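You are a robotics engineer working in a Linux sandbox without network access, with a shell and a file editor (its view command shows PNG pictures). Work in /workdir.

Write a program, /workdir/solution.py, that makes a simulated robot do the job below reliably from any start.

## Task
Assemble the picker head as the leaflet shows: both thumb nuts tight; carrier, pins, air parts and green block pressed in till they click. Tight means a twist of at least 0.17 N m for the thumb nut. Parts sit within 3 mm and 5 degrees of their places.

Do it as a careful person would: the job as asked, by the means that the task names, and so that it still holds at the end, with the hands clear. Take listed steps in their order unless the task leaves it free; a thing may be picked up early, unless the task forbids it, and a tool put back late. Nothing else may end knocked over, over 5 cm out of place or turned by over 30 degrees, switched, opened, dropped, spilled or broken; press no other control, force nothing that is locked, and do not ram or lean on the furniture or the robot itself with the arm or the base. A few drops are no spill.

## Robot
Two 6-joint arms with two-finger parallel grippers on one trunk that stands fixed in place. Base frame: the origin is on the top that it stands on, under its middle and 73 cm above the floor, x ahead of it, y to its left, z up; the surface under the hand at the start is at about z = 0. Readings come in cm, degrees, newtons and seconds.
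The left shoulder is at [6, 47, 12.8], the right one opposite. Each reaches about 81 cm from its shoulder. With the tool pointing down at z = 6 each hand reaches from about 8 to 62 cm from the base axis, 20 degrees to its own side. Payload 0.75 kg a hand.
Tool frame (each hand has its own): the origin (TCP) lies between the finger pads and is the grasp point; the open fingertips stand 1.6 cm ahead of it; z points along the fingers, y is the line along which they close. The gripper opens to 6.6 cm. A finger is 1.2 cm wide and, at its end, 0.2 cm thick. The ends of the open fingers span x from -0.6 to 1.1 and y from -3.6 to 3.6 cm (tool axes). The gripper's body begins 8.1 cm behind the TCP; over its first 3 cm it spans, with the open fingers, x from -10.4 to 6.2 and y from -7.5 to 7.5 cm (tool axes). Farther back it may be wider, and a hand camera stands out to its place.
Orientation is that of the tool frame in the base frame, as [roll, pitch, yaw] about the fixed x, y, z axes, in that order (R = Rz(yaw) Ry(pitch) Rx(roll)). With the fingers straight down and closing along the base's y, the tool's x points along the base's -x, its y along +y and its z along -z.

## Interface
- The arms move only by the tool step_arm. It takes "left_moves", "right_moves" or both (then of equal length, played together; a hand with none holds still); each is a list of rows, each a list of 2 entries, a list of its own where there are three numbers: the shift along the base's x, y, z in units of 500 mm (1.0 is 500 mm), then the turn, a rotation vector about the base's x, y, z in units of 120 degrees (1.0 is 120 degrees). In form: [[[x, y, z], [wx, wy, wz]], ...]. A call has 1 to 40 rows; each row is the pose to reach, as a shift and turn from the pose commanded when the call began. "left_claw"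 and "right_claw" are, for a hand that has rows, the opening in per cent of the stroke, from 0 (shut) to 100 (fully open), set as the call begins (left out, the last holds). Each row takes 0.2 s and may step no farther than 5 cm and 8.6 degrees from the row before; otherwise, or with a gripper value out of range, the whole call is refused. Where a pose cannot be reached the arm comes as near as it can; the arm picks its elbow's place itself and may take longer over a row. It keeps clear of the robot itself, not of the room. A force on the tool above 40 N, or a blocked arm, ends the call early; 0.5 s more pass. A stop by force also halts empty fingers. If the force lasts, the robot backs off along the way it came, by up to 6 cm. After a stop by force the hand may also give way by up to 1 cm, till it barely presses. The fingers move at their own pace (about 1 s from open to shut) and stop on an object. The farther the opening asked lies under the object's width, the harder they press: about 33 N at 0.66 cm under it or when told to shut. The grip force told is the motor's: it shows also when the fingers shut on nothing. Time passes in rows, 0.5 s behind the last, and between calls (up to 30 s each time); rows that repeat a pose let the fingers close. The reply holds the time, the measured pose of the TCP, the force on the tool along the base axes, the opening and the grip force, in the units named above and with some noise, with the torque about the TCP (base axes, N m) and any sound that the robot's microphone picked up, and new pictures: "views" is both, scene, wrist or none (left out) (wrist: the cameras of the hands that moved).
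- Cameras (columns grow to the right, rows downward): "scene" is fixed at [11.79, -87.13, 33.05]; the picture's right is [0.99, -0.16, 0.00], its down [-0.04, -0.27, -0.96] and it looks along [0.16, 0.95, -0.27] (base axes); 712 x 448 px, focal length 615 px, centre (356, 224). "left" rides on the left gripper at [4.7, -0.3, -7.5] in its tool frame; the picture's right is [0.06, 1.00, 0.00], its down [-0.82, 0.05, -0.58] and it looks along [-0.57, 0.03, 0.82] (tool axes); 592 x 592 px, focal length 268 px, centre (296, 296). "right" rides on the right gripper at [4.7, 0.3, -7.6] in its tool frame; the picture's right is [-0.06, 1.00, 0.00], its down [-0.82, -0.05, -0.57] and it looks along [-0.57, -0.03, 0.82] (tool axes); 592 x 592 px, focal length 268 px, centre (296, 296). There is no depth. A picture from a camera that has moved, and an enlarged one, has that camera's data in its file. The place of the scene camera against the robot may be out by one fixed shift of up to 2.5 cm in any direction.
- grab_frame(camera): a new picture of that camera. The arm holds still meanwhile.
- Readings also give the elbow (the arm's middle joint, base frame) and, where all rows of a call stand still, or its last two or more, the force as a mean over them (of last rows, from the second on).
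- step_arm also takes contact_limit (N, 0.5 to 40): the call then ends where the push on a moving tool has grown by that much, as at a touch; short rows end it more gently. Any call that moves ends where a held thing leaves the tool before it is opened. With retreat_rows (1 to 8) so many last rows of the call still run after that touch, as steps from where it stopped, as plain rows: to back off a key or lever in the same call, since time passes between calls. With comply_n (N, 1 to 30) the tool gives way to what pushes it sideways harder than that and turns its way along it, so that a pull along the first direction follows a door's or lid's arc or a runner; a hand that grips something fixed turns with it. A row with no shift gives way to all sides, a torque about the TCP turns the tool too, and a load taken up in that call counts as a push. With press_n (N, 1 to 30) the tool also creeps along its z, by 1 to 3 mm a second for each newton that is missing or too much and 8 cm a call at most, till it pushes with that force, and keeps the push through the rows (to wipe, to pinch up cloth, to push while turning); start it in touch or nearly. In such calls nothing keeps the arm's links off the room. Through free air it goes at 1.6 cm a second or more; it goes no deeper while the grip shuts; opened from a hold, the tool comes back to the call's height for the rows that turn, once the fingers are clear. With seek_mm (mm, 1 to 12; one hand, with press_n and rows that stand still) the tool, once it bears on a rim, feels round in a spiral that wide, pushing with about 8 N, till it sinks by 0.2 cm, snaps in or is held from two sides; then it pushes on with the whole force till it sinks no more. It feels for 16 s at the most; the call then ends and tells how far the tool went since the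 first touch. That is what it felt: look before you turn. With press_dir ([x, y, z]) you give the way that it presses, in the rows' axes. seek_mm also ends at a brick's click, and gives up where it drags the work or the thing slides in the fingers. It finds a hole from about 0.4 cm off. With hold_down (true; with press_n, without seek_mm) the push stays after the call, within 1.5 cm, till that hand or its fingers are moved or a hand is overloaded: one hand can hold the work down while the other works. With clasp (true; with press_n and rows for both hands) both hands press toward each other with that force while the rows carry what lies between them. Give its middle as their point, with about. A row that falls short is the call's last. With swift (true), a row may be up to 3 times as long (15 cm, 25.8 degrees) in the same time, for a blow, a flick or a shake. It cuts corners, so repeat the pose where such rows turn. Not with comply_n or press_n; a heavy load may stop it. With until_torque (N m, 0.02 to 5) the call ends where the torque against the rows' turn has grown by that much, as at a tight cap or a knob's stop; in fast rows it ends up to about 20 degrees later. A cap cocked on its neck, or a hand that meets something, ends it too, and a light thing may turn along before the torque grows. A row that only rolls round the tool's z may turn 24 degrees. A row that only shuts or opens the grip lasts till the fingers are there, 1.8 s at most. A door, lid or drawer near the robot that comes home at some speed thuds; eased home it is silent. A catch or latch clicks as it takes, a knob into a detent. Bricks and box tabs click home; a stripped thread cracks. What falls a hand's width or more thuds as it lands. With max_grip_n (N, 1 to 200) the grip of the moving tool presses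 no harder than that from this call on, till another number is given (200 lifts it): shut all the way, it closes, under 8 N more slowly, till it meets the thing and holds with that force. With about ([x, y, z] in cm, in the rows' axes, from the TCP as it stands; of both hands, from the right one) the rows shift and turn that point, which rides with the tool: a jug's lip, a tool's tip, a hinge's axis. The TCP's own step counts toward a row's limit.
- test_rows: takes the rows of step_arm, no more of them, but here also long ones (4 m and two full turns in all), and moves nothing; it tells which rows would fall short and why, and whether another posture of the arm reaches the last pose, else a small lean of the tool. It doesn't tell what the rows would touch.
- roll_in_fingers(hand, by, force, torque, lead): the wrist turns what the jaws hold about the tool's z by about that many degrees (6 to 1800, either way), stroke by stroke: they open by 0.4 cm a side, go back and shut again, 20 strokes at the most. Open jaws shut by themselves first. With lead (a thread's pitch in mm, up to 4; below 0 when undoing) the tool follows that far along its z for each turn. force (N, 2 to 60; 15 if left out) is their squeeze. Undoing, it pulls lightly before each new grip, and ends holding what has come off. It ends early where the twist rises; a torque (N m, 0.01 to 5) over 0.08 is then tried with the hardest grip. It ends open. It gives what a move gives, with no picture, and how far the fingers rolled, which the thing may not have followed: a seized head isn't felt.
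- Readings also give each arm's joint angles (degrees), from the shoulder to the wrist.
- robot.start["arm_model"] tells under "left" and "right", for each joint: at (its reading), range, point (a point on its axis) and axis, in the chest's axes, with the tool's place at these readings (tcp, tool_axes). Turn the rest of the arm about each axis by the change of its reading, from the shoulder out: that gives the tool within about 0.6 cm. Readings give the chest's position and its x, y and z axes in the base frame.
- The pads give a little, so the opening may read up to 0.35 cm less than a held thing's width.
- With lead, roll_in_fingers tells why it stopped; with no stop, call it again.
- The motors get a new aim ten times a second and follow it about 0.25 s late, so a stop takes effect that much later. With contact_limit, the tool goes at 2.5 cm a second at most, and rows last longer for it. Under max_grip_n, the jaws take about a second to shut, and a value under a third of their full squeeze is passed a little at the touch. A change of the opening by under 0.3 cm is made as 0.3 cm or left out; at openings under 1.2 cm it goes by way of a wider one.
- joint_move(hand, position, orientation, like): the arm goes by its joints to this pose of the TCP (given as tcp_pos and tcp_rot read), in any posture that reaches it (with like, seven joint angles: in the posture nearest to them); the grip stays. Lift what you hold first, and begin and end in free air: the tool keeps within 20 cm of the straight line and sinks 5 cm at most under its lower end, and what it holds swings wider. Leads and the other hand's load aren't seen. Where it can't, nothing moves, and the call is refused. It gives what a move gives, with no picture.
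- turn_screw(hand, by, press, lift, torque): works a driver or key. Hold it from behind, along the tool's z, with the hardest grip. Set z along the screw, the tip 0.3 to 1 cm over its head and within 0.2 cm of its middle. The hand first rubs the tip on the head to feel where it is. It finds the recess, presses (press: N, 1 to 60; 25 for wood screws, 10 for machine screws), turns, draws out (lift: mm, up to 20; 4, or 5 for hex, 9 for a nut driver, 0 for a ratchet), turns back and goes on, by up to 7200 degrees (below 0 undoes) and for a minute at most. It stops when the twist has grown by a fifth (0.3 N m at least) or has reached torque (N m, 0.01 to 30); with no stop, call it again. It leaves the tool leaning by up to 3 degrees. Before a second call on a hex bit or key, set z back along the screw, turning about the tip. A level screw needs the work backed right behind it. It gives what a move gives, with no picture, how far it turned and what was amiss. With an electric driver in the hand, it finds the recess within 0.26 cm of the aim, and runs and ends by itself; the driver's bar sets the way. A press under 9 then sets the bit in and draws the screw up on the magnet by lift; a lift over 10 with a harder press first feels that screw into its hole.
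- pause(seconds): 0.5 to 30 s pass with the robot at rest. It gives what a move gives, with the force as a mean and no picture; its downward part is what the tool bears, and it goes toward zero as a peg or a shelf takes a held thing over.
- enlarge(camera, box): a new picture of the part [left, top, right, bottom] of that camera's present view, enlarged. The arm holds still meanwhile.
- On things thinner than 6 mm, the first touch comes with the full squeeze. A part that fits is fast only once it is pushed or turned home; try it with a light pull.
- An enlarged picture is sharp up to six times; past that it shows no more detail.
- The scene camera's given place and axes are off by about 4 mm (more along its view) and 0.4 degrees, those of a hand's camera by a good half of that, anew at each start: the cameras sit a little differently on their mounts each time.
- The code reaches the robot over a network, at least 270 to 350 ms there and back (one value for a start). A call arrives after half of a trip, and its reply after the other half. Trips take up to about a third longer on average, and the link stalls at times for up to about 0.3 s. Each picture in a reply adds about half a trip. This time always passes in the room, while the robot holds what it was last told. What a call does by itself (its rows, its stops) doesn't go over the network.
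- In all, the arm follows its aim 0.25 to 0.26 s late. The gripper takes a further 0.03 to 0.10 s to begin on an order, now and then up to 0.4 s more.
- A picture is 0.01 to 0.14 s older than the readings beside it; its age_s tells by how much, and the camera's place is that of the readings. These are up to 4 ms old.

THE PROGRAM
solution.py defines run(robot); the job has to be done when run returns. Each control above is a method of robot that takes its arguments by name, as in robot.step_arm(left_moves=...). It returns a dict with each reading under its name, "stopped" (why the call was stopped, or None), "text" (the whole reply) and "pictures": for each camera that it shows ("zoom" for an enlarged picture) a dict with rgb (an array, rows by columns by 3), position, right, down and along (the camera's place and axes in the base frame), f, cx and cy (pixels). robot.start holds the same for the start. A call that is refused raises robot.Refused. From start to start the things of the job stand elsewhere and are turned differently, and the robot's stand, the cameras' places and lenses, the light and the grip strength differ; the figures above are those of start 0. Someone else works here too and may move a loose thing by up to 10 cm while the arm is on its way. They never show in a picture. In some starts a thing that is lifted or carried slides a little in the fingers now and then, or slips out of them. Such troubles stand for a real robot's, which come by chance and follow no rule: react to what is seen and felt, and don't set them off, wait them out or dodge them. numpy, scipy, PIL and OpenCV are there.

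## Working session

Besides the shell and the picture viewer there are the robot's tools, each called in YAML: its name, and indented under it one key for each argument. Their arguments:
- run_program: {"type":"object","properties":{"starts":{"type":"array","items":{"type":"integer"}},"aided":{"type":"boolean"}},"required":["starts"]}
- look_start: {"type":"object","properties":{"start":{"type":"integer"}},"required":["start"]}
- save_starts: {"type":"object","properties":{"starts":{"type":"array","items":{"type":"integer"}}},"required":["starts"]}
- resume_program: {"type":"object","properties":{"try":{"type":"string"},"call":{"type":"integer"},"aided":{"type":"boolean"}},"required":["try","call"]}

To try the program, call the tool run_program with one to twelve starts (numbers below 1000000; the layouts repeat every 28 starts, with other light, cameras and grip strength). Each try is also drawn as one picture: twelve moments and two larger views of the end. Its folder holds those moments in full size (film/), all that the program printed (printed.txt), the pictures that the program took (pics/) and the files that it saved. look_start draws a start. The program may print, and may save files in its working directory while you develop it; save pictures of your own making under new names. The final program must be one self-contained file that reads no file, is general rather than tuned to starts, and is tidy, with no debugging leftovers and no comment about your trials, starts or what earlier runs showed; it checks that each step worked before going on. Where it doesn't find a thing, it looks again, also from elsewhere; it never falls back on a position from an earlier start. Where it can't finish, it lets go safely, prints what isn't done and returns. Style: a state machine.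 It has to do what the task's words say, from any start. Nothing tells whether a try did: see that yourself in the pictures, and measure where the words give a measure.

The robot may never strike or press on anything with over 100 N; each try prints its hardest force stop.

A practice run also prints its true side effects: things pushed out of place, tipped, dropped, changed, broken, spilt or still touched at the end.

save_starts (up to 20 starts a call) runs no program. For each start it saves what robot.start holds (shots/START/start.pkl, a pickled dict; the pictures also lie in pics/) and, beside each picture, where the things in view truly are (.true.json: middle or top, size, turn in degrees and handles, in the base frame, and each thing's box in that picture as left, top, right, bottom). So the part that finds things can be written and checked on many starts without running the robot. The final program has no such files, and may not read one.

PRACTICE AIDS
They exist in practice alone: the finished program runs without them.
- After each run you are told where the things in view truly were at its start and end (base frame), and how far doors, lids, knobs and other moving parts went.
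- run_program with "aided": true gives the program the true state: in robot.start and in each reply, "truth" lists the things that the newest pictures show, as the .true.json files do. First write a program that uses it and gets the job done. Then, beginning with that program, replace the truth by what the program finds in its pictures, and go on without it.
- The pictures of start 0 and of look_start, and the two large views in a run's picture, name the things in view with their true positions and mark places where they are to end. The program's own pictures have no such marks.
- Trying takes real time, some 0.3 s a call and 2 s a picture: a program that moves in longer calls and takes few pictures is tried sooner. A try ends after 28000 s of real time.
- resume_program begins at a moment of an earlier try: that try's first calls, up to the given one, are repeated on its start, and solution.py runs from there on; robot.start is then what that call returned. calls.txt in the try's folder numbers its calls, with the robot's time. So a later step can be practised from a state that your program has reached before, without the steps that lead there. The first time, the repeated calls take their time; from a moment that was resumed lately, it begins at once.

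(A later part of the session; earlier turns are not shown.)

```bash
cd /workdir; ls; wc -l src/*.py dev/dbg.py; ls runs 2>/dev/null | tail; cat src/h_job.py
```

```text
dbg
dev
log.txt
pics
runs
shots
solution.py
src
start0
t.py
   281 src/a_geometry.py
   294 src/b_vision.py
   188 src/c_models.py
   320 src/d_arm.py
   226 src/e_world.py
   277 src/f_find.py
   336 src/g_plan.py
   599 src/h_job.py
   165 dev/dbg.py
  2686 total
044_start0
044_start10
044_start2
044_start3
044_start4
044_start5
044_start6
044_start7
044_start8
044_start9

# ----------------------------------------------------------------------------
# The job, as a state machine.
# ----------------------------------------------------------------------------

PITCH, NUT_OPENING = 0.1, 3.4
PATIENCE = 12
SURVEY = [np.array([x, y, 1.0]) for k, y in enumerate((22, 4, -13, -29)) for x in (9, -3, -15, -26)[::1 if k % 2 else -1]]


def nudge(attempt):
    """A small level shift of the aim: none for the first two attempts, then a new direction for each."""
    return 0.16 * turn(EZ, 115 * attempt) @ EX * (attempt > 1)


class Seat:
    """Where a part belongs: its foot's place on the bench, or on the part in another seat, its host.

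    entry: how far over its seat the part first meets a hole or stud; drop: how far over it the part is let go;
    tilt: a lean of the tool (degrees) that makes mounting it awkward; fastening: None, "click" or "screw".
    """

    def __init__(self, kind, x, y, foot, entry, drop=0.0, tilt=45, fastening=None, host=None):
        self.kind, self.place, self.host = kind, pose((x, y, foot + kind.height / 2)), host
        self.entry, self.drop, self.tilt, self.fastening = entry, drop, tilt, fastening
        self.part = None

    @property
    def pose(self):
        if self.host is None:
            return self.place
        return nearest_twin(self.host.kind, self.host.part.pose, self.host.pose) @ inv(self.host.pose) @ self.place

    def mouth(self):
        return self.pose[:3, 3] + EZ * (self.entry - self.kind.height / 2)

    def miss(self, t):
        """How far a part at pose t is from this seat, as a twist."""
        return twist_between(nearest_twin(self.kind, self.pose, t), t)

    def takes(self, t, slack):
        """Whether a part at pose t is in this seat, with the tolerances scaled by slack."""
        miss = self.miss(t)
        return norm(miss[:3]) < 0.3 * slack and math.degrees(norm(miss[3:])) < 5 * slack

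    def has_entered(self, t):
        miss = self.miss(t)
        return norm(miss[:2]) < 0.4 and miss[2] < self.entry and math.degrees(norm(miss[3:])) < 10


def leaflet_seats():
    """The seats, in the leaflet's order."""
    seats = [Seat(SILENCER, PORT[0], -PORT[1], FLANGE_TOP - 0.92, 0.92, fastening="click"),
             Seat(FITTING, *PORT, FLANGE_TOP - 0.92, 0.92, fastening="click"),
             Seat(TERMINAL, POCKET[0], -POCKET[1], FLANGE_TOP - 0.9, 0.9, fastening="click"),
             Seat(READER, *POCKET, FLANGE_TOP - 1.2, 1.2),
             Seat(INSULATOR, 0, 0, FLANGE_TOP, 7.5, 0.5, 25),
             Seat(CYLINDER, 0, 0, 3.4, 6.7, 0, 25),
             Seat(SPRING, 0, 0, 4.2, 3.8, 3.1),
             Seat(PISTON, 0, 0, 6.4, 1.6),
             Seat(END_PLATE, 0, 0, 8.0, 3.8, 0.4, 25)]
    seats += [Seat(NUT, 0, side * STUD_Y, 8.8, 1.3, 0.6, 12, "screw") for side in (-1, 1)]
    seats.append(Seat(CARRIER, 0, 0, 10.95, 0.85, 0, 25, "click"))
    return seats + [Seat(PIN, x * PIN_SPACING, y * PIN_SPACING, 12.38, 0.88, 0, 40, "click", seats[-1])
                    for x, y in ((1, 1), (-1, 1), (1, -1), (-1, -1))]


class Job:
    """Each state is a method that returns the next state. A state that cannot go on raises Trouble."""

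    def __init__(self, robot):
        self.world, self.refused = World(robot), robot.Refused
        self.seats = leaflet_seats()
        self.arm = self.in_hand = None
        self.take_up(None)

    def take_up(self, seat):
        """Starts afresh on a seat."""
        self.seat, self.part, self.leg, self.fast = seat, None, None, False
        self.banned, self.failures, self.set_downs, self.looks, self.blocks, self.tamps = [], 0, 0, 0, 0, 0

    def run(self, state):
        while state:
            try:
                state = state()
            except (Trouble, self.refused, ValueError, cv2.error) as trouble:
                if state in (self.approach, self.grasp):
                    self.banned.append((self.leg.arm.hand, self.leg.pick))
                elif state in (self.carry, self.set_down, self.align, self.insert, self.press):
                    self.banned.append((self.leg.arm.hand, self.leg.place))
                state = self.failed(trouble, self.recover if self.seat else state)

    def failed(self, reason, then):
        """Counts a failure. Gives the state that tries again, for as long as that is worth while."""
        print(f"{self.seat.kind.name if self.seat else 'bench'}: {reason}")
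        self.failures += 1
        if self.failures <= PATIENCE:
            return then
        return self.give_up if self.failures <= PATIENCE + 3 else self.report

    # Moves and looks that the states share

    def travel(self, arm, target):
        """Takes an arm to a pose by a clear path, after parking the other one."""
        if self.arm not in (None, arm):
            self.park(self.arm)
        self.arm = arm
        goal = arm.posture(target)
        held = self.part if self.in_hand is not None else None
        path = None if goal is None else clear_path(self.world, arm, goal, held, self.in_hand)
        if path is None:
            raise Trouble("no clear path")
        unhindered(arm.follow(path))

    def park(self, arm):
        self.travel(arm, arm.stand @ pose((26, 47 * arm.side, 22), tool_down(0)))
        self.arm = None

    def go_and_see(self, point, distance, arms=None, avoid=(), slant=15):
        """Takes a camera to where it sees a point. Tells whether there is such a place."""
        options = viewpoints(self.world, arms or self.world.free_arms(), point, distance, avoid, slant)
        for arm, tool in itertools.islice(options, 8):
            if clear_path(self.world, arm, arm.posture(tool)):
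                self.travel(arm, tool)
                return True
        return False

    def scan(self, points):
        """Whole views of the bench round these points."""
        return [self.world.look(self.arm, point)[0] for point in points if self.go_and_see(point, 24)]

    def recognised(self, part):
        """Corrects a part's pose by a close look from where the hand is. Tells whether the part is there."""
        world, guess, leniency = self.world, part.pose, 0.02 * self.failures
        new = world.look(self.arm, guess[:3, 3], 2 * part.kind.radius + 4)[-1:]
        if part.racked:
            return agreement(world, part, new) > RACKED - leniency
        for views in [part.views[-1:] + new] * bool(part.views) + [new]:
            part.put(recognise(world, part.kind, views, guess, 1.5, [part])[1])
            if agreement(world, part, new) > THERE - leniency:
                part.views = views
                return True
        part.put(guess)
        return False

    def examined(self, part, slant=25):
        """Looks at a part from a new side. Tells whether it is there."""
        point = part.pose[:3, 3]
        avoid = [unit(point - view.pose[:3, 3]) for view in part.views[-1:]]
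        return self.go_and_see(point, 17, avoid=avoid, slant=slant) and self.recognised(part)

    def candidates(self):
        """The parts that may go into the present seat."""
        if self.part:
            return [self.part]
        return [part for part in self.world.parts if part.kind is self.seat.kind and not part.mounted]

    # Getting to know the bench

    def start(self):
        """Finds the bench."""
        left, right = self.world.arms
        self.park(left)
        for yaws in ((-6, 0, 6), range(0, 360, 6)):
            for x, y, yaw in ((28, -8, 20), (26, -14, 45), (24, -5, 0), (32, -10, 30)):
                self.travel(right, pose((x, y, 26), tool_down(yaw)))
                if self.world.find_bench(right, yaws):
                    return self.calibrate
        self.failures += PATIENCE // 2
        raise Trouble("the flange is not to be seen")

    def calibrate(self):
        """Shows each camera its own fingers and the bench."""
        for arm in self.world.arms[::-1]:
            point = np.array([-6, 8 * arm.side, 1])
            for distance, opening in ((24, 2.0), (20, STROKE)):
                if not self.go_and_see(point, distance, [arm], [arm.camera()[:3, :3] @ SIGHT]):
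                    raise Trouble("a hand does not reach it")
                arm.grip(opening)
                self.world.calibrate_mount(arm)
                self.world.look(arm, point)
        return self.survey

    def survey(self):
        """Looks all over the bench for the leaflet and the parts."""
        world, views = self.world, self.scan(SURVEY)
        world.find_leaflet(views)
        world.parts = []
        world.parts += racked_pins(world, views)
        doubtful = find_parts(world, [seat.kind for seat in self.seats if seat.kind is not PIN], views)
        for part in sorted(doubtful, key=lambda part: part.pose[1, 3]):
            if not any(self.examined(part, slant) for slant in (25, 45)):
                world.parts.remove(part)
        return self.choose

    def choose(self):
        """Takes up the next seat that is empty."""
        self.take_up(next((seat for seat in self.seats if seat.part is None), None))
        if self.seat is None:
            return self.finish
        return self.steady if self.candidates() else self.search

    def search(self):
        """Looks for a part where it was last seen, then round that place, then all over the bench."""
        world, kind, views = self.world, self.seat.kind, []
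        last = self.part.pose[:3, 3] * (1, 1, 0) if self.part else np.zeros(3)
        world.parts = [part for part in world.parts if part is not self.part]
        points = sorted(SURVEY, key=lambda point: norm(point - last))
        for batch in ([last + EZ * (world.floor(last[None])[0] + 1)], points[:4], points[4:]):
            views += self.scan(batch)
            found = [(1.0, pin) for pin in racked_pins(world, views)] if kind is PIN else []
            for score, part in found + Sightings(world, kind, views, bench_tiles(world, views)).best(4):
                if score > THERE - 0.08 and self.examined(part):
                    world.parts.append(part)
                    self.part, self.looks = part, 0
                    return self.steady
            self.free_helper()
        self.failures += PATIENCE // 3
        raise Trouble("it is not to be found")

    # Steadying the carrier, which would tip on its rod under the push on a pin

    def steady(self):
        """For a pin, has the hand that is farther from it hold the carrier."""
        if self.seat.host:
            place = self.candidates()[0].pose[:3, 3]
            self.hold_level(max(self.world.arms, key=lambda arm: norm(arm.base()[:3, 3] - place)), self.seat.host)
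        return self.plan

    def hold_level(self, arm, seat):
        """Takes hold of the carrier and turns it level and square."""
        world, part = self.world, seat.part
        if world.helper is not arm:
            self.free_helper()
            self.travel(arm, steadying_grip(world, arm, part) @ pose(-BACK_OFF * EZ))
            arm.grip(6.2)
            refit(world, part, world.look(arm, part.pose[:3, 3], 8))
            tool = steadying_grip(world, arm, part)
            arm.settle(tool @ pose(-2.5 * EZ), 0.2, 0.2)
            arm.settle(tool, 0.12, 0.15)
            arm.grip(0, 3)
            world.helper, self.arm = arm, None
            if abs(arm.opening - 4.3) > 0.5:
                self.free_helper()
                raise Trouble("the fingers missed the carrier")
        world.helper_solids = []
        for _ in range(4):
            refit(world, part, world.look(arm, part.pose[:3, 3], 8))
            miss = seat.miss(part.pose) * (1, 1, 0, 1, 1, 1)
            if norm(miss[:3]) < 0.15 and math.degrees(norm(miss[3:])) < 1.5:
                break
            before = arm.tool()
            arm.slide(twisted(before, -miss, part.pose[:3, 3]))
            part.put(arm.tool() @ inv(before) @ part.pose)
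        world.helper_solids = hand_solids(arm.tool(), arm.opening)

    def free_helper(self):
        """Lets go of the carrier, if a hand holds it, and sees how it stands then."""
        world, arm, part = self.world, self.world.helper, self.seats[-1].host.part
        if arm:
            if self.arm:
                self.park(self.arm)
            world.helper, world.helper_solids, self.arm = None, [], arm
            arm.relax()
            arm.grip(6.0, 2)
            arm.slide(arm.tool() @ pose(-BACK_OFF * EZ))
            refit(world, part, world.look(arm, part.pose[:3, 3], 8))

    # Taking a part to its seat

    def plan(self):
        """Chooses the part, the arm and the grip. They stand once a look from that grip's side has borne them out."""
        holder = self.arm if self.in_hand is not None else None
        legs = [Planner(self.world, part, self.seat, 2.0 + self.set_downs, self.banned, holder).first_leg()
                for part in self.candidates()]
        if not any(legs):
            if holder:
                return self.lay_aside
            raise Trouble("no grip takes it to its seat")
        self.leg = min(filter(None, legs), key=lambda leg: leg.cost)
        self.part = self.leg.part
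        if holder:
            return self.carry
        if self.looks and self.arm is self.leg.arm:
            change = twist_between(self.arm.tool(), lifted(self.leg.pick, HOVER))
            if (norm(change[:3]) < 2.5 and norm(change[3:]) < 0.35) or self.looks > 3:
                return self.grasp
        return self.approach

    def approach(self):
        """Hovers over the part and looks at it closely."""
        self.travel(self.leg.arm, lifted(self.leg.pick, HOVER))
        self.looks += 1
        return self.plan if self.recognised(self.part) else self.failed("it is not where it was", self.search)

    def grasp(self):
        leg, arm, part = self.leg, self.arm, self.part
        if self.looks > 3:
            self.travel(arm, lifted(leg.pick, HOVER))
        arm.grip(leg.opening)
        arm.settle(lifted(leg.pick, 2.0), 0.15, 0.5)
        arm.settle(lifted(leg.pick, 0.7), 0.15, 0.3, 2)
        arm.settle(leg.pick, 0.15, 0.12, 3)
        arm.grip(0, 3)
        part.views, self.looks, arm.clicked = [], 0, False
        if not self.grips_part():
            raise Trouble("the fingers missed it")
        self.in_hand = squeezed(part.kind, inv(arm.tool()) @ part.pose)
        arm.weight, part.racked = part.kind.weight, False
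        self.lift_clear()
        return self.carry

    def grips_part(self):
        return abs(self.arm.opening - self.leg.width + 0.1) < 0.4

    def miss(self):
        """How far the held part is from its seat, as a twist."""
        return self.seat.miss(self.arm.tool() @ self.in_hand)

    def lift_clear(self):
        """Lifts the held part off the bench, or out of its seat."""
        miss = self.miss()
        height = self.seat.entry + 1.5 - miss[2] if norm(miss[:2]) < 1.5 else 6.5 - (self.arm.tool() @ self.in_hand)[2, 3]
        if height > 0.3:
            self.arm.rise(height)

    def tool_for(self, end, height=0.0):
        """The tool's pose that holds the part this far over a pose."""
        return lifted(nearest_twin(self.part.kind, end, self.leg.place @ self.in_hand), height) @ inv(self.in_hand)

    def look_at_held(self, point):
        """Sees how the part sits in the fingers, and where the hand is against a point."""
        world, arm, part = self.world, self.arm, self.part
        part.put(arm.tool() @ self.in_hand)
        views = world.look(arm, (point + part.pose[:3, 3]) / 2, 2 * part.kind.radius + 4)
        if not self.grips_part():
            raise Trouble("it has slipped out")
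        _, self.in_hand = fit_held(arm, part.kind, self.in_hand, views[-1:], world.solids([part]))
        part.put(arm.tool() @ self.in_hand)
        if self.seat.host and norm(point - self.seat.mouth()) < 3:
            refit(world, self.seat.host.part, views, spread((0.1, 0.1, 0.03), (0.3, 0.3, 0.5)))

    def carry(self):
        arm, seat = self.arm, self.seat
        if not self.leg.final:
            self.travel(arm, lifted(self.leg.place, 3))
            return self.set_down
        over = self.tool_for(seat.pose, seat.entry + 1.2)
        stage = raised(arm, over, over[2, 3] + 1.6)
        self.travel(arm, arm.tool(stage[0]) if stage else over)
        self.look_at_held(seat.mouth())
        return self.align

    def set_down(self):
        """Lays the part on a free spot, to take it by another grip."""
        arm, kind, leg = self.arm, self.part.kind, self.leg
        self.look_at_held(leg.end[:3, 3])
        planned = leg.place @ self.in_hand
        up = max((sign * up for up in kind.rests for sign in ((1,) if abs(up[2]) > 0.9 else (1, -1))),
                 key=lambda v: planned[2, :3] @ v)
        if kind.flips and planned[2, 2] < -0.5:
            up = -EZ
        elif not kind.fold and abs(leg.end[2, 2]) < 0.5:
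            up = unit(planned[2, :3] * (1, 1, 0))
        end = pose(leg.end[:3, 3], swing(planned[:3, :3] @ up, EZ) @ planned[:3, :3])
        self.lay_down(self.world.lowered(kind, end) @ inv(self.in_hand))
        return self.steady if self.set_downs < 6 else self.failed("it is laid down too often", self.steady)

    def lay_aside(self):
        self.put_away()
        return self.failed("it had to be laid aside", self.search)

    def put_away(self):
        """Lays the part on a free spot just as it hangs in the fingers."""
        world, arm, part = self.world, self.arm, self.part
        axes = (arm.tool() @ self.in_hand)[:3, :3]
        for yaw, spot in itertools.product((0, 30, -30, 60, -60, 90, -90), free_spots(world, part)):
            tool = world.lowered(part.kind, pose(spot, turn(EZ, yaw) @ axes)) @ inv(self.in_hand)
            tool = lifted(tool, max(-world.hand_room(tool, arm.opening, [part]), 0))
            if strain(arm.postures([tool, lifted(tool, 3)])).sum() < 8 and tool[2, 3] < 9:
                self.travel(arm, lifted(tool, 3))
                return self.lay_down(tool)
        raise Trouble("there is no place to lay it")

    def lay_down(self, tool):
        self.arm.settle(lifted(tool, 0.8), 0.3, 0.3, 2)
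        self.arm.settle(lifted(tool, -0.05), 0.3, 0.1, 2)
        self.set_downs += 1
        self.let_go()

    def let_go(self):
        arm, part = self.arm, self.part
        if self.in_hand is not None:
            part.put(arm.tool() @ self.in_hand)
        self.in_hand, arm.weight, self.looks = None, 0.0, 0
        arm.relax(5 * arm.clicked)
        arm.grip(min(arm.opening + 0.8, STROKE), 2)
        if self.world.hand_room(arm.tool(), arm.opening) < 2:
            arm.rise(HOVER)

    # Mounting it

    def align(self):
        """Holds the part just over its seat, till another look no longer changes the aim."""
        seat = self.seat
        for _ in range(3):
            before = self.tool_for(seat.pose)
            if self.world.hand_room(lifted(before, seat.drop), self.arm.opening, [self.part]) < -0.6:
                raise Trouble("the hand has no room at the seat")
            self.arm.settle(lifted(before, seat.entry + 0.8), 0.2, 0.3, 2)
            self.look_at_held(seat.mouth())
            change = twist_between(before, self.tool_for(seat.pose))
            if norm(change[:3]) < 0.15 and norm(change[3:]) < 0.03:
                break
        return self.insert

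    def insert(self):
        """Brings the part into its hole or onto its studs, each time a little differently, and lowers it."""
        seat, arm = self.seat, self.arm
        home, self.blocks = shifted(self.tool_for(seat.pose), nudge(self.blocks)), self.blocks + 1
        arm.settle(lifted(home, seat.entry + 0.35), 0.08, 0.2, 5)
        arm.slide(lifted(home, seat.entry - 0.5), 0.4, free=False)
        if seat.fastening == "click":
            return self.press
        for height in np.arange(seat.entry - 0.6, seat.drop + 0.5, -1.7):
            self.lower_to(height)
            if seat.entry > 3 and height > seat.entry - 3:
                self.look_at_held(seat.mouth())
                if math.degrees(norm(self.miss()[3:])) > 8:
                    raise Trouble("it has caught on a stud")
        self.lower_to(seat.drop - 0.1)
        return self.screw if seat.fastening == "screw" else self.release

    def lower_to(self, height):
        """Lowers the held part to this height over its seat. Where it sticks it is eased back and brought on again."""
        arm = self.arm
        for attempt in range(4):
            target = shifted(self.tool_for(self.seat.pose, height), 0.7 * nudge(attempt))
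            if attempt:
                arm.slide(lifted(target, self.miss()[2] + 0.3 - height), 0.6, free=False)
            arm.slide(target, 0.6, free=False)
            if self.miss()[2] > height + 0.4:
                unhindered(arm.push(apply(arm.tool(), self.in_hand[:3, 3]), 5, target))
            if self.miss()[2] < height + 0.5:
                return
        raise Trouble("it does not go in")

    def push_home(self, lowest, over):
        """Pushes harder and harder, till the part clicks or the tool has sunk to the height lowest."""
        arm = self.arm
        for force in range(4, 44, 4):
            if arm.clicked or arm.force[2] > 32 or arm.tool()[2, 3] < lowest:
                break
            if arm.push(self.seat.pose[:3, 3], force, over)["stopped"]:
                break
        arm.relax(5)

    def press(self):
        seat, home = self.seat, self.tool_for(self.seat.pose)
        self.push_home(home[2, 3] - 0.4, home if seat.kind in (CARRIER, PIN) else None)
        if not self.arm.clicked:
            self.look_at_held(seat.mouth())
            if self.miss()[2] > seat.entry - 0.2 or seat.kind is PIN:
                raise Trouble("it does not click")
        return self.release

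    def tamp(self):
        """Presses the part home with the tips of the shut fingers."""
        arm, tool = tamping_pose(self.world, self.part)
        self.travel(arm, lifted(tool, 2))
        arm.grip(0)
        self.world.look(arm, self.part.pose[:3, 3], 8)
        arm.settle(lifted(tool, 0.35), 0.08, 0.2, 5)
        arm.clicked, self.tamps = False, self.tamps + 1
        arm.slide(lifted(tool, -0.05), 0.3, free=False)
        self.push_home(tool[2, 3] - self.seat.entry - 0.3, tool)
        arm.rise(HOVER)
        self.fast = arm.clicked
        return self.verify

    def screw(self):
        """Runs the nut down stroke by stroke, till its twist rises."""
        arm, seat = self.leg.arm, self.seat
        stroke, height = screw_stroke(arm, seat.pose), seat.drop
        if self.in_hand is None:
            self.travel(arm, lifted(stroke[0], 3))
            arm.grip(NUT_OPENING)
            self.world.look(arm, seat.mouth(), 6)
            arm.settle(lifted(stroke[0], 2), 0.15, 0.3)
        self.in_hand = None
        self.part.put(seat.pose)
        for _ in range(int(9 * 360 / (6 * len(stroke)))):
            self.regrip_nut(lifted(stroke, height))
            sunk = height - PITCH * np.arange(len(stroke)) * 6 / 360
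            reply = arm.follow(arm.postures(lifted(stroke, sunk))[1:], free=False, until_torque=0.12)
            height = max(sunk[-1], 0.1)
            if (reply["stopped"] or arm.twist() > 0.17) and self.tighten(lifted(stroke, 0.1)):
                self.fast = True
                return self.release
        self.failures += 2
        raise Trouble("it does not get tight")

    def regrip_nut(self, stroke):
        """Opens, turns back to the start of the stroke and shuts on the nut."""
        arm = self.arm
        arm.grip(NUT_OPENING)
        path = arm.postures(stroke)
        arm.follow(path[np.abs(path - arm.q).max(1).argmin()::-1])
        arm.settle(stroke[0], 0.13, 0.25, 3)
        arm.grip(0)
        if not self.grips_part():
            raise Trouble("it has come off its stud")

    def tighten(self, stroke):
        """Turns the nut on in small steps. Tells whether its twist has come well over what is asked."""
        arm, twists = self.arm, [0, 0]
        self.regrip_nut(stroke)
        for step in range(1, 15):
            q = arm.posture(blend(stroke[0], stroke[10], step / 15))
            arm.play([arm.aim_for(q, np.r_[np.zeros(5), 1])] * 2)
            twists.append(arm.twist())
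            if np.mean(twists[-2:]) > 0.3 or (step > 3 and twists[-1] < 0.12) or arm.opening < 2.1:
                break
        return np.mean(sorted(twists)[-2:]) > 0.25

    def release(self):
        self.let_go()
        self.fast |= self.arm.clicked and self.seat.fastening == "click"
        return self.verify

    def verify(self):
        """Looks whether the part is in its seat, from a second side if the first look leaves doubt."""
        world, part, seat, views = self.world, self.part, self.seat, []
        top = apply(seat.pose, EZ * part.kind.height / 2)
        for _ in range(2):
            views += world.look(self.arm, seat.pose[:3, 3], 2 * part.kind.radius + 3)[-1:]
            score, t = fit_seated(world, part, seat, views)
            placed = score > SEATED and seat.takes(t, 1 + 0.1 * self.failures)
            if (placed and (self.fast or not seat.fastening)) or (self.fast and seat.fastening == "click"):
                part.put(t if placed and part.kind is CARRIER else nearest_twin(part.kind, seat.pose, part.pose))
                seat.part = part
                world.mount(part)
                return self.choose
            if len(views) > 1 or not self.go_and_see(top, 15, avoid=[unit(top - views[0].pose[:3, 3])], slant=35):
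                break
        if score < SEATED:
            return self.failed("it is not in its seat", self.search)
        part.put(t)
        part.views, self.fast = views, False
        if seat.fastening == "screw" and seat.has_entered(t):
            return self.failed("it is not down", self.screw)
        if seat.fastening == "click" and seat.has_entered(t) and part.kind is not PIN and self.tamps < 2:
            return self.tamp
        self.tamps = 0
        return self.failed("it sits badly", self.steady)

    # When things go wrong, and the end

    def recover(self):
        """Gets clear of whatever went wrong and takes the step up again from what is seen then."""
        if self.in_hand is not None and self.grips_part():
            self.arm.relax()
            self.lift_clear()
            self.look_at_held(apply(self.arm.tool(), FINGERTIP + 3 * EZ))
            return self.plan
        if self.arm:
            self.let_go()
        if self.arm and self.part and norm(self.seat.miss(self.part.pose)[:2]) < 3:
            return self.verify
        return self.search

    def give_up(self):
        """Lays down what the hand holds."""
        if self.in_hand is not None and self.grips_part():
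            self.put_away()
        elif self.arm:
            self.let_go()
        return self.finish

    def finish(self):
        """Leaves the carrier level and square, and the hands clear."""
        world, seat, arm = self.world, self.seats[-1].host, self.world.helper
        for _ in range(3 if arm else 0):
            self.hold_level(arm, seat)
            self.free_helper()
            if seat.takes(seat.part.pose, 0.6):
                break
        if self.arm:
            self.park(self.arm)
        return self.report

    def report(self):
        undone = [seat.kind.name for seat in self.seats if not (seat.part and (seat.host or seat.takes(seat.part.pose, 1)))]
        print("Not mounted: " + ", ".join(undone) if undone else "The picker head is assembled.")


def run(robot):
    job = Job(robot)
    job.run(job.start)
```

```bash
cd /workdir; cat src/c_models.py src/e_world.py
```

```text
# ----------------------------------------------------------------------------
# Drawings of the fixture, the parts and the gripper. The bench frame has its
# origin on the table under the flange's middle; a part's origin is its middle.
# ----------------------------------------------------------------------------

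MAT_TOP, FLANGE_TOP, STUD_TOP = 0.8, 2.6, 10.1
MAT_MIDDLE, MAT_SIZE = np.array([-3.5, 0.0]), np.array([26.8, 61.8])
STUD_Y, BORE = 4.5, 1.24
PORT = (-3.6, 7.8)
POCKET = (2.6, 8.2)
PIN_SPACING = 1.25
RACK_TOP, SPACER_TOP = 2.17, 1.6
PIN_HOLES = [(6.0, y) for y in (-17.0, -20.0, -23.0, -26.0)]
SPACERS = [(5.3, 21.5), (-3.1, 21.5)]

# The levels that a part may rest on, from the topmost on: middle, size and height.
LEVELS = [(*at, 4.0, 12.0, SPACER_TOP) for at in SPACERS] + [
    (6.0, -21.5, 2.6, 12.4, RACK_TOP), (-2.0, -21.5, 4.0, 13.15, RACK_TOP), (0, 0, 11.14, 19.92, FLANGE_TOP),
    (*MAT_MIDDLE, *MAT_SIZE, MAT_TOP + 0.03), (0, 0, np.inf, np.inf, 0)]
FINGERTIP = np.array([0.33, 0.0, 1.6])


def flange_shape():
    s = Shape(0.25).block(11.14, 19.92, MAT_TOP + 0.05, FLANGE_TOP, 0.45)
    for side, colour in ((1, BLUE), (-1, WARM)):
        stud = [(FLANGE_TOP, 0.3), (STUD_TOP - 0.1, 0.3), (STUD_TOP, 0.2)]
        s.lathe(stud, at=(0, side * STUD_Y), sides=16, creases=[2])
        port = (PORT[0], side * PORT[1])
        s.mark(circle(1.3), FLANGE_TOP, port, weight=2).mark(circle(0.915), FLANGE_TOP, port, weight=2)
        s.mark(circle(0.54), FLANGE_TOP, port, weight=2).cap(circle(1.1, 12) + port, FLANGE_TOP, [1], colour)
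    s.hole(oblong(3.1, 2.5, 0.1), oblong(3.4, 2.8, 0.25), FLANGE_TOP, 0.15, POCKET, weight=2)
    return s.hole(oblong(2.66, 1.06, 0.1), oblong(2.9, 1.3, 0.22), FLANGE_TOP, 0.12, (POCKET[0], -POCKET[1]), weight=2)


def bench_shape():
    s = flange_shape().block(*MAT_SIZE, 0, MAT_TOP + 0.03, 0.4, at=MAT_MIDDLE)
    s.mark(oblong(25.95, 61.0, 0.4), MAT_TOP + 0.05, MAT_MIDDLE)
    s.block(4.0, 13.15, MAT_TOP + 0.05, 2.17, 0.25, at=(-2.0, -21.5))
    s.mark(circle(0.48), 2.17, (-2.0, -16.5)).mark(circle(0.48), 2.17, (-2.0, -21.0))
    s.mark(oblong(3.0, 1.28, 0.1), 2.17, (-2.0, -26.0))
    return s.block(2.6, 12.4, MAT_TOP + 0.05, 2.17, 0.25, at=(6.0, -21.5))


def leaflet_shape():
    """The board that the leaflet leans on; its origin is under the middle of its lower edge."""
    s, face = Shape(0.6), unit((-0.87, 0, 0.49))
    corners = np.array([(0, -21.1, 0.55), (0, 21.1, 0.55), (14.85, 21.1, 26.7), (14.85, -21.1, 26.7)])
    for a, b in zip(corners, np.roll(corners, -1, 0)):
        s.line(a, b, face, face)
    s.solids.append(Solid.around([(x, y, z) for x, z in ((-0.3, 0), (14.9, 26.8), (18, 0)) for y in (-22.3, 22.3)]))
    return s


def column(x, y, radius, height):
    return Solid.around([(x + u, y + v, z) for u, v in circle(radius, 12) for z in (0, height)])


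def air_part_foot(hex_colour):
    s = Shape(0.08).lathe([(0, 0.27), (0.13, 0.395), (0.92, 0.395)], sides=24, colour=WARM, creases=[0])
    return s.lathe([(0.92, 0.79), (1.6, 0.79)], sides=6, colour=hex_colour)


def fitting_shape():
    s = air_part_foot(GREY).lathe([(1.6, 0.68), (3.19, 0.68)], colour=BLUE, creases=[])
    s.lathe([(3.19, 0.73), (3.46, 0.73), (3.5, 0.69)], colour=BLUE, creases=[0, 2])
    return s.mark(circle(0.35), 3.5).cap(circle(0.55, 8), 3.5, [1], BLUE)


def silencer_shape():
    s = air_part_foot(WARM).lathe([(1.6, 0.645), (3.22, 0.645), (3.6, 0.415)], colour=WARM, creases=[2])
    return s.cap(circle(0.3, 8), 3.6, [1], WARM)


def terminal_shape():
    s = Shape(0.1).block(2.6, 1.0, 0, 0.9, 0.15, (0.12, 0), colour=GREEN, creases=[1])
    s.block(3.0, 1.5, 0.9, 3.05, 0.2, (0, 0.08), colour=GREEN, creases=[0, 1])
    return s.cap(oblong(2.6, 1.1, 0.3), 3.05, [1], GREEN)


def reader_shape():
    s = Shape(0.12).block(3.0, 2.4, 0, 3.1, 0.2, (0.16, 0), colour=DARK)
    s.block(3.0, 2.4, 3.1, 5.05, 0.2, (0, 0.1), colour=WARM, creases=[1]).cap(oblong(2.5, 2.0, 0.4), 5.05, [1], WARM)
    return s.lathe([(5.05, 0.74), (5.2, 0.74)]).mark(circle(0.5), 5.2)


def spring_shape():
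    s = Shape(0.1).lathe([(0, 1.02), (0.12, 1.135), (2.08, 1.135), (2.2, 1.02)], colour=RED, creases=[])
    s.mark(circle(0.85), 2.08, weight=0.5).mark(circle(0.85), 0.12, up=-1, weight=0.5)
    return s.cap(circle(0.98), 2.2, [1], RED).cap(circle(0.98), 0, [1], RED, -1)


def piston_shape():
    s = Shape(0.1).lathe([(0, 1.03), (0.16, 1.19), (0.6, 1.19), (0.89, 1.19), (1.35, 1.19)], colour=WARM,
                         creases=[0, 2, 3, 4])
    s.cap(circle(0.9, 24), 1.35, [1], WARM).cap(circle(0.7, 12), 0, [1], WARM, -1)
    return s.lathe([(1.35, 0.6), (5.27, 0.6), (5.4, 0.47)], colour=GREY, creases=[0, 2])


def nut_shape():
    s = Shape(0.1).lathe([(0, 0.75), (0.05, 0.8), (0.5, 0.8)], colour=WARM, creases=[0, 1])
    s.lathe([(0.5, 1.235), (1.6, 1.235)], colour=WARM).mark(circle(0.35), 1.6).bore(0.32, 0, 0.15, up=-1, weight=2)
    return s.cap(circle(1, 12), 1.6, [0.6, 1], WARM).cap(circle(1, 12), 0.5, [0.9, 1.1], WARM, -1)


def carrier_shape():
    s = Shape(0.12).lathe([(0, 1.04), (0.9, 1.04)]).block(4.4, 4.4, 0.9, 2.3, 0.6, (0.06, 0.06), colour=GREY)
    for x in (1, -1):
        for y in (1, -1):
            s.bore(0.333, 2.3, 0.1, at=(x * PIN_SPACING, y * PIN_SPACING), weight=2)
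    return s.bore(0.6, 0, 0.1, up=-1).cap(circle(1, 8), 2.3, [0.4, 1], GREY)


def pin_shape():
    s = Shape(0.06).lathe([(0, 0.2), (0.1, 0.3), (0.9, 0.3)], sides=16, creases=[])
    s.lathe([(0.9, 0.55), (2.42, 0.55)], sides=24, colour=DARK)
    return s.lathe([(2.42, 0.15), (4.07, 0.15), (4.5, 0.05)], sides=16, creases=[])


def stack_shape(height, colour, top_bore=0.0, bottom_bore=0.0):
    """A part that goes over both studs."""
    s = Shape(0.2).block(5.2, 11.6, 0, height, 0.33, colour=colour)
    for z, up, bore in ((height, 1, top_bore), (0, -1, bottom_bore)):
        for side in (1, -1):
            s.bore(0.37, z, 0.07, at=(0, side * STUD_Y), up=up, weight=2)
        if bore:
            s.bore(bore, z, 0.08, up=up, weight=2)
        s.cap(oblong(4.4, 10.0, 1.5), z, [0.7, 1], colour, up)
    return s


def finger_slabs(opening):
    """Both fingers, each as a wedge and its root: arrays of 2 x 2 x 2 corners."""
    wedge = [[[(x, y, z) for x in xs] for y in ys]
             for xs, ys, z in (((-0.16, 0.82), (-0.02, 0.18), 1.6), ((-2.23, 1.88), (0.56, 2.85), -4.0))]
    root = [[[(x, y, z) for x in (-2.5, 2.5)] for y in (0.55, 3.3)] for z in (-3.5, -8.1)]
    return [(np.array(slab) + (0, opening / 2, 0)) * (1, side, 1) for side in (1, -1) for slab in (wedge, root)]


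def finger_solids(opening):
    return [Solid.around(slab.reshape(-1, 3)) for slab in finger_slabs(opening)]


def slab_points(slab, spacing, layers=None):
    """Points on the surface of a slab of 2 x 2 x 2 corners, layer by layer."""
    points = []
    for share in np.linspace(0, 1, int(norm(slab[1, 0, 0] - slab[0, 0, 0]) / spacing) + 2) if layers is None else layers:
        (a, b), (c, d) = slab[0] + share * (slab[1] - slab[0])
        us, vs = (np.linspace(0, 1, int(norm(e - a) / spacing) + 2) for e in (b, c))
        points += [a + u * (b - a) + v * (c - a) for u in us for v in vs
                   if share in (0, 1) or u in (0, 1) or v in (0, 1)]
    return np.array(points)


def body_slabs():
    """The gripper's body, its camera, its wrist and the box on its back."""
    slabs = [[[[(x, y, z) for x in xs] for y in ys] for z in zs] for xs, ys, zs in (
        ((-2.0, 2.0), (-7.5, 7.5), (-8.1, -10.5)), ((2.0, 6.2), (-0.9, 0.9), (-7.5, -11.0)),
        ((-3.5, 3.5), (-3.5, 3.5), (-10.5, -24.0)))]
    box = (((-10.4, -8.2), (-12.0, -10.2)), ((-6.8, -10.6), (-8.4, -12.6)))
    return list(np.array(slabs + [[[[(x, y, z) for x, z in ends] for y in (-2.1, 2.1)] for ends in box]]))


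def hand_solids(tool, opening):
    return [Solid.around(apply(tool, slab.reshape(-1, 3))) for slab in finger_slabs(opening) + body_slabs()]


@functools.lru_cache(maxsize=None)
def hand_points(opening):
    """Points on the gripper's surface, each with the room that it should be given."""
    slabs = finger_slabs(opening)
    points = [slab_points(wedge, 0.5, (0, 0.06, 0.13, 0.2, 0.28, 0.37)) for wedge in slabs[::2]]
    points += [slab_points(wedge, 0.9, (0.48, 0.6, 0.73, 0.86, 0.99)) for wedge in slabs[::2]]
    points = np.vstack(points + [slab_points(slab, 1.4) for slab in slabs[1::2] + body_slabs()])
    return points, np.interp(-points[:, 2], (-1.6, 0, 4, 9), (0.03, 0.12, 0.4, 0.8))


def finger_outline(opening):
    """The fingers' edges as the hand's camera sees them."""
    s = Shape(0.08)
    far_tip, near_tip = np.array([-0.157, -0.02, 1.608]), np.array([0.816, -0.02, 1.608])
    lines = ((far_tip, np.array([-1.86, 0.463, -3.0])), (far_tip, near_tip),
             (near_tip + (0, 0.2, 0), np.array([0.816 + 0.48, 1.385, -0.93])))
    for side in (1, -1):
        for ends in lines:
            a, b = ((end + (0, opening / 2, 0)) * (1, side, 1) for end in ends)
            s.line(a + 0.04 * (b - a), b - 0.1 * (b - a), -EZ, -EZ, weight=1 if ends is not lines[1] else 3)
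    return s

# ----------------------------------------------------------------------------
# What the robot knows of its bench, and how it looks at it.
# ----------------------------------------------------------------------------

class Kind:
    """A kind of part.

    fold: how many turns about its axis are alike (0: all); flips: whether both ends are alike.
    rests: its directions that point up when the robot lays it down; ups: those that may be found pointing up.
    likenesses: poses in its own frame that look much like it at a glance.
    holds: where it is gripped, as closing direction, width, height over its foot and the fingertips' reach past that.
    """

    def __init__(self, name, shape, hue, fold, rests, ups, holds, flips=False, likenesses=(), weight=0.0):
        self.name, self.shape, self.hue, self.fold, self.flips = name, shape.centred(), hue, fold, flips
        self.likenesses, self.weight = [np.eye(4), *likenesses], weight
        self.rests, self.ups, self.holds = [unit(up) for up in rests], [unit(up) for up in ups], holds
        self.corners = np.vstack([s.corners for s in shape.solids])
        self.height, self.radius = np.ptp(self.corners[:, 2]), np.linalg.norm(self.corners, axis=1).max()
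        edges = shape.edges[:, :3]
        self.points = edges[np.unique(np.rint(edges / 0.4), axis=0, return_index=True)[1]]

    def rolling(self, t):
        """The covariance of its pose t that comes from its being round."""
        return block_diag(np.zeros((3, 3)), np.outer(t[:3, 2], t[:3, 2]) * (0 if self.fold else 0.1))

    def twins(self):
        """The turns that leave it as it is."""
        turns = [turn(EZ, a) for a in range(0, 360, 360 // (self.fold or 24))]
        return np.array([pose(r=r @ flip) for r in turns for flip in (np.eye(3), turn(EX, 180))[:1 + self.flips]])

    def yaws(self, up, step):
        """The headings that differ when it lies with this direction up."""
        if abs(up[2]) > 0.9:
            return np.arange(0, 360 / self.fold, step) if self.fold else [0]
        return np.arange(0, 180 if self.flips else 360, step)


HEX_ROLLS = [pose(r=turn(EZ, degrees)) for degrees in (20, 40)]
PLATE_HOLDS = [(EX, 5.2, 0.4, 0.6), (EX, 5.2, 0.4, 0.3)]
FITTING = Kind("air fitting", fitting_shape(), BLUE, 0, [EY], [EY, EZ, -EZ], [(EX, 1.4, 2.55, 0.35)], likenesses=HEX_ROLLS)
SILENCER = Kind("air silencer", silencer_shape(), WARM, 0, [EY], [EY, EZ], [(EX, 1.3, 2.5, 0.35)], likenesses=HEX_ROLLS)
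TERMINAL = Kind("green block", terminal_shape(), GREEN, 2, [EY, EX], [EY, EX, EZ, -EZ],
                [(EX, 3.0, 2.0, 0.4), (EY, 1.5, 2.0, 0.5)])
READER = Kind("code reader", reader_shape(), WARM, 2, [EZ, EY, EX], [EZ, EY, EX, -EZ],
              [(EX, 3.0, 3.4, 0.7), (EY, 2.4, 3.4, 0.8)])
INSULATOR = Kind("insulating plate", stack_shape(0.8, WARM), WARM, 2, [EZ], [EZ], PLATE_HOLDS, True, weight=0.5)
CYLINDER = Kind("cylinder block", stack_shape(4.6, GREY, BORE), GREY, 2, [EZ], [EZ], [(EX, 5.2, 3.0, 1.1)], weight=4.0)
SPRING = Kind("spring", spring_shape(), RED, 0, [EZ], [EZ, EY], [(EX, 2.27, 1.55, 0.5)], True)
PISTON = Kind("piston", piston_shape(), WARM, 0, [EZ], [EZ, (0, 1, -0.15)], [(EX, 1.2, 4.0, 0.4)], weight=0.6)
END_PLATE = Kind("end plate", stack_shape(0.8, DARK, 0.7, 0.7), DARK, 2, [EZ], [EZ], PLATE_HOLDS, True, weight=1.0)
NUT = Kind("thumb nut", nut_shape(), WARM, 0, [EZ, EY], [EZ, EY, -EZ], [(EX, 2.47, 1.05, 0.8)],
           likenesses=[pose(0.5 * EZ, turn(EX, 180))])
CARRIER = Kind("pin carrier", carrier_shape(), GREY, 4, [EZ, EY], [EZ, -EZ, (0, 0.55, 1), (0.4, 0.4, 1)],
               [(EX, 4.4, 1.6, 0.65)])
PIN = Kind("pin", pin_shape(), DARK, 0, [EY], [EY], [(EX, 1.1, 1.7, 0.45)])


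class Part:
    """One part: where it was last seen, the views that showed it there, and whether it is mounted or in the rack."""

    def __init__(self, kind, t, views=(), racked=False):
        self.kind, self.views, self.racked, self.mounted = kind, list(views), racked, False
        self.put(t)

    def put(self, t):
        self.pose = t
        self.solids = [s.moved(t) for s in self.kind.shape.solids]

    def overlaps(self, other):
        return any(np.mean(np.min([s.gap(apply(a.pose, a.kind.points)) for s in b.solids], 0) < 0.1) > 0.25
                   for a, b in ((self, other), (other, self)))


class World:
    def __init__(self, robot):
        self.arms = [Arm(robot, "left"), Arm(robot, "right")]
        self.flange, self.bench, self.leaflet = flange_shape(), bench_shape(), leaflet_shape()
        self.parts = []
        self.furniture, self.levels = {}, np.array(LEVELS)
        self.helper, self.helper_solids = None, []

    def free_arms(self):
        return [arm for arm in self.arms if arm is not self.helper]

    def solids(self, but=()):
        return self.helper_solids + [s for part in self.parts if part not in but for s in part.solids]

    def uprights(self):
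        return [solid for name, solid in self.furniture.items() if name in ("left", "right", "mast")]

    def blockers(self, but=()):
        """Everything that is known to hide what lies behind it."""
        return self.bench.solids + self.uprights() + [self.furniture["leaflet"]] + self.solids(but)

    def floor(self, points):
        """The height of the bench under each point."""
        over = (np.abs(points[:, None, :2] - self.levels[:, :2]) < self.levels[:, 2:4] / 2).all(-1)
        return self.levels[over.argmax(1), 4]

    def mount(self, part):
        """Notes that a part is in its seat. A broad one becomes a level that others may come to lie on."""
        part.mounted = True
        low, high = part.kind.corners.min(0), part.kind.corners.max(0)
        if min(high[:2] - low[:2]) > 4:
            self.levels = np.vstack([(0, 0, *(high - low)[:2], part.pose[2, 3] + high[2]), self.levels])

    def lowered(self, kind, t):
        """The pose t, shifted up or down till the part touches the bench."""
        points = apply(t, kind.points)
        return shifted(t, EZ * (self.floor(points) - points[:, 2]).max())

    def settled(self, kind, t):
        """The pose t, tipped over the bench's steps till the part's middle lies lowest."""
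        axes, t = np.c_[circle(1, 8), np.zeros(8)], self.lowered(kind, t)
        for degrees in (8, 8, 8, 8, 4, 4, 4, 2, 2, 1):
            trials = [self.lowered(kind, pose(t[:3, 3], turn(axis, degrees) @ t[:3, :3])) for axis in axes]
            t = min([t] + trials, key=lambda u: u[2, 3] + 0.004 * (u is not t))
        return t

    def room(self, points, wanted=0.0, but=(), far=2.5):
        """The least gap between the points and anything else, beyond the gap that each point wants."""
        solids = self.bench.solids + list(self.furniture.values()) + self.solids(but)
        wanted = np.broadcast_to(wanted, len(points))
        least = min(far, (points[:, 2] - wanted).min())
        bounds = np.array([s.bounds for s in solids]) + [[-far - 1], [far + 1]]
        for k in np.flatnonzero(((bounds[:, 0] < points.max(0)) & (bounds[:, 1] > points.min(0))).all(1)):
            near = ((points > bounds[k, 0]) & (points < bounds[k, 1])).all(1)
            if near.any():
                least = min(least, (solids[k].gap(points[near]) - wanted[near]).min())
        return least

    def hand_room(self, tool, opening, but=()):
        points, wanted = hand_points(round(opening * 5) / 5)
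        return self.room(apply(tool, points), wanted, but)

    # Where the hands and their cameras are

    def find_bench(self, arm, yaws):
        """Looks for the flange, at these headings, in the arm's present view and anchors the bench frame on it."""
        view = arm.shoot()
        middles = np.array([(x, y, 0.0) for x in range(16, 60, 8) for y in range(-24, 25, 8)])
        matches = [match_on_level(self.flange, pose(p, turn(EZ, yaw)), [view], 4.8, 0.3, grain=0.3)
                   for p in middles[view.shows(middles)] for yaw in yaws]
        fits = [fit_shape(self.bench, t, [view], spread(1.5, 4), blur=(6, 5, 4, 3, 2, 1.5))
                for _, t in sorted(matches, key=lambda m: -m[0])[:6]]
        best = max(fits, key=lambda f: f.score * min(1.0, f.count / 150))
        if best.score < 0.5 or best.count < 100:
            return False
        stand = inv(pose(best.pose[:3, 3] * (1, 1, 0), turn(EZ, heading_of(best.pose))))
        for each in self.arms:
            each.stand = stand
            self.furniture[each.hand] = column(*each.base()[:2, 3], 10, 22)
        self.furniture["mast"] = column(*stand[:2, 3], 5.5, 70)
        self.furniture["leaflet"] = Solid.around([(x, y, z) for x, z in ((11, 0), (26, 27), (35, 0)) for y in (-38, 38)])
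        self.furniture["cloth"] = Solid.box((-16, 1), (-58, -36), (0, 4.5))
        return True

    def find_leaflet(self, views):
        """Replaces the room that is left for the leaflet by its true place."""
        matches = [match_on_level(self.leaflet, pose((15, y, 0), turn(EZ, yaw)), views, 4, 0, self.solids(), 0.25)
                   for y in (-16, -8, 0, 8, 16) for yaw in range(-8, 9, 2)]
        fits = [fit_shape(self.leaflet, t, views, spread((0.5, 0.5, 0.03), (0.3, 1, 2)), blur=(5, 3, 2, 1.5))
                for _, t in sorted(matches, key=lambda m: -m[0])[:4]]
        best = max(fits, key=lambda f: f.score)
        if best.score > 0.45:
            self.furniture["leaflet"] = self.leaflet.solids[0].moved(best.pose)
        return best

    def calibrate_mount(self, arm):
        """Finds how the camera sits on the hand from the edges of the fingers."""
        whole = arm.shoot()
        views = [whole, arm.zoom(whole, apply(arm.tool(), FINGERTIP), arm.opening + 3)]
        sensitivity = np.zeros((6, len(arm.state)))
        sensitivity[:, arm.MOUNT] = about(arm.given_mount[:3, 3], np.eye(3), np.zeros(3))
        for view in views:
            view.pose, view.blinds = arm.mount(), []
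        prior = sensitivity @ arm.covariance @ sensitivity.T
        fingers = finger_outline(arm.opening)
        fit = fit_shape(fingers, np.eye(4), views[:1], prior, blur=(8, 6, 4, 3, 2))
        fit = fit_shape(fingers, fit.pose, views, prior, blur=(3, 2, 1.5), prior=np.eye(4))
        if fit.score > 0.4:
            arm.learn(sensitivity, twist_between(np.eye(4), inv(fit.pose)), fit.information)
        return fit

    def localise(self, arm, views, centre, hidden=()):
        """Corrects the arm's calibration, and so the poses of views from one place, by the bench in them."""
        whole, blockers = views[0], self.solids() + list(hidden)
        sensitivity = arm.sensitivity(centre)
        prior = sensitivity @ arm.covariance @ sensitivity.T
        per_cm = whole.f / norm(centre - whole.pose[:3, 3])
        doubt = per_cm * math.sqrt(np.trace(prior[:3, :3]) + 50 * np.trace(prior[3:, 3:]))
        starts = [np.eye(4)]
        if doubt > 4:
            starts += self._slid_benches(whole, centre, doubt, blockers)
        blur = [b for b in (8, 6, 4, 3, 2) if b < doubt + 2] + [1.5]
        fits = [fit_shape(self.bench, t, [whole], prior, blockers, blur, np.eye(4), centre, 250) for t in starts]
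        fit = max(fits, key=lambda f: f.score)
        blur = (3, 2, 1.4) if len(views) > 1 else (1.2,)
        fit = fit_shape(self.bench, fit.pose, views, prior, blockers, blur, np.eye(4), centre)
        if fit.score > 0.3 and fit.count > 15:
            back = inv(fit.pose)
            arm.learn(sensitivity, np.r_[apply(back, centre) - centre, rotvec(back)], fit.information)
            for view in views:
                view.pose = arm.camera()
        return fit

    def _slid_benches(self, view, centre, doubt, blockers):
        """Poses of the bench, rolled and slid across the picture, that match its edges best."""
        eye, found = view.pose[:3, 3], []
        for roll in (-6, -3, 0, 3, 6) if doubt > 10 else (0,):
            t = twisted(np.eye(4), np.r_[0, 0, 0, unit(centre - eye) * math.radians(roll)], eye)
            reach = int(min(1.2 * doubt + 3, 40))
            score, slide = best_slide(slide_scores(self.bench, t, view, reach, 2, 0, blockers, 200), 2, 2 * reach)
            shift = view.pose[:3, :2] @ slide * apply(inv(view.pose), centre)[2] / view.f
            found.append((score, shifted(t, shift)))
        return [t for _, t in sorted(found, key=lambda m: -m[0])[:2]]

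    def look(self, arm, point, size=None, hidden=()):
        """A whole view and, with size, an enlarged one round point, both placed by the bench."""
        views = [arm.shoot()]
        if size:
            views.append(arm.zoom(views[0], point, size))
        self.localise(arm, views, point, hidden)
        return views
```

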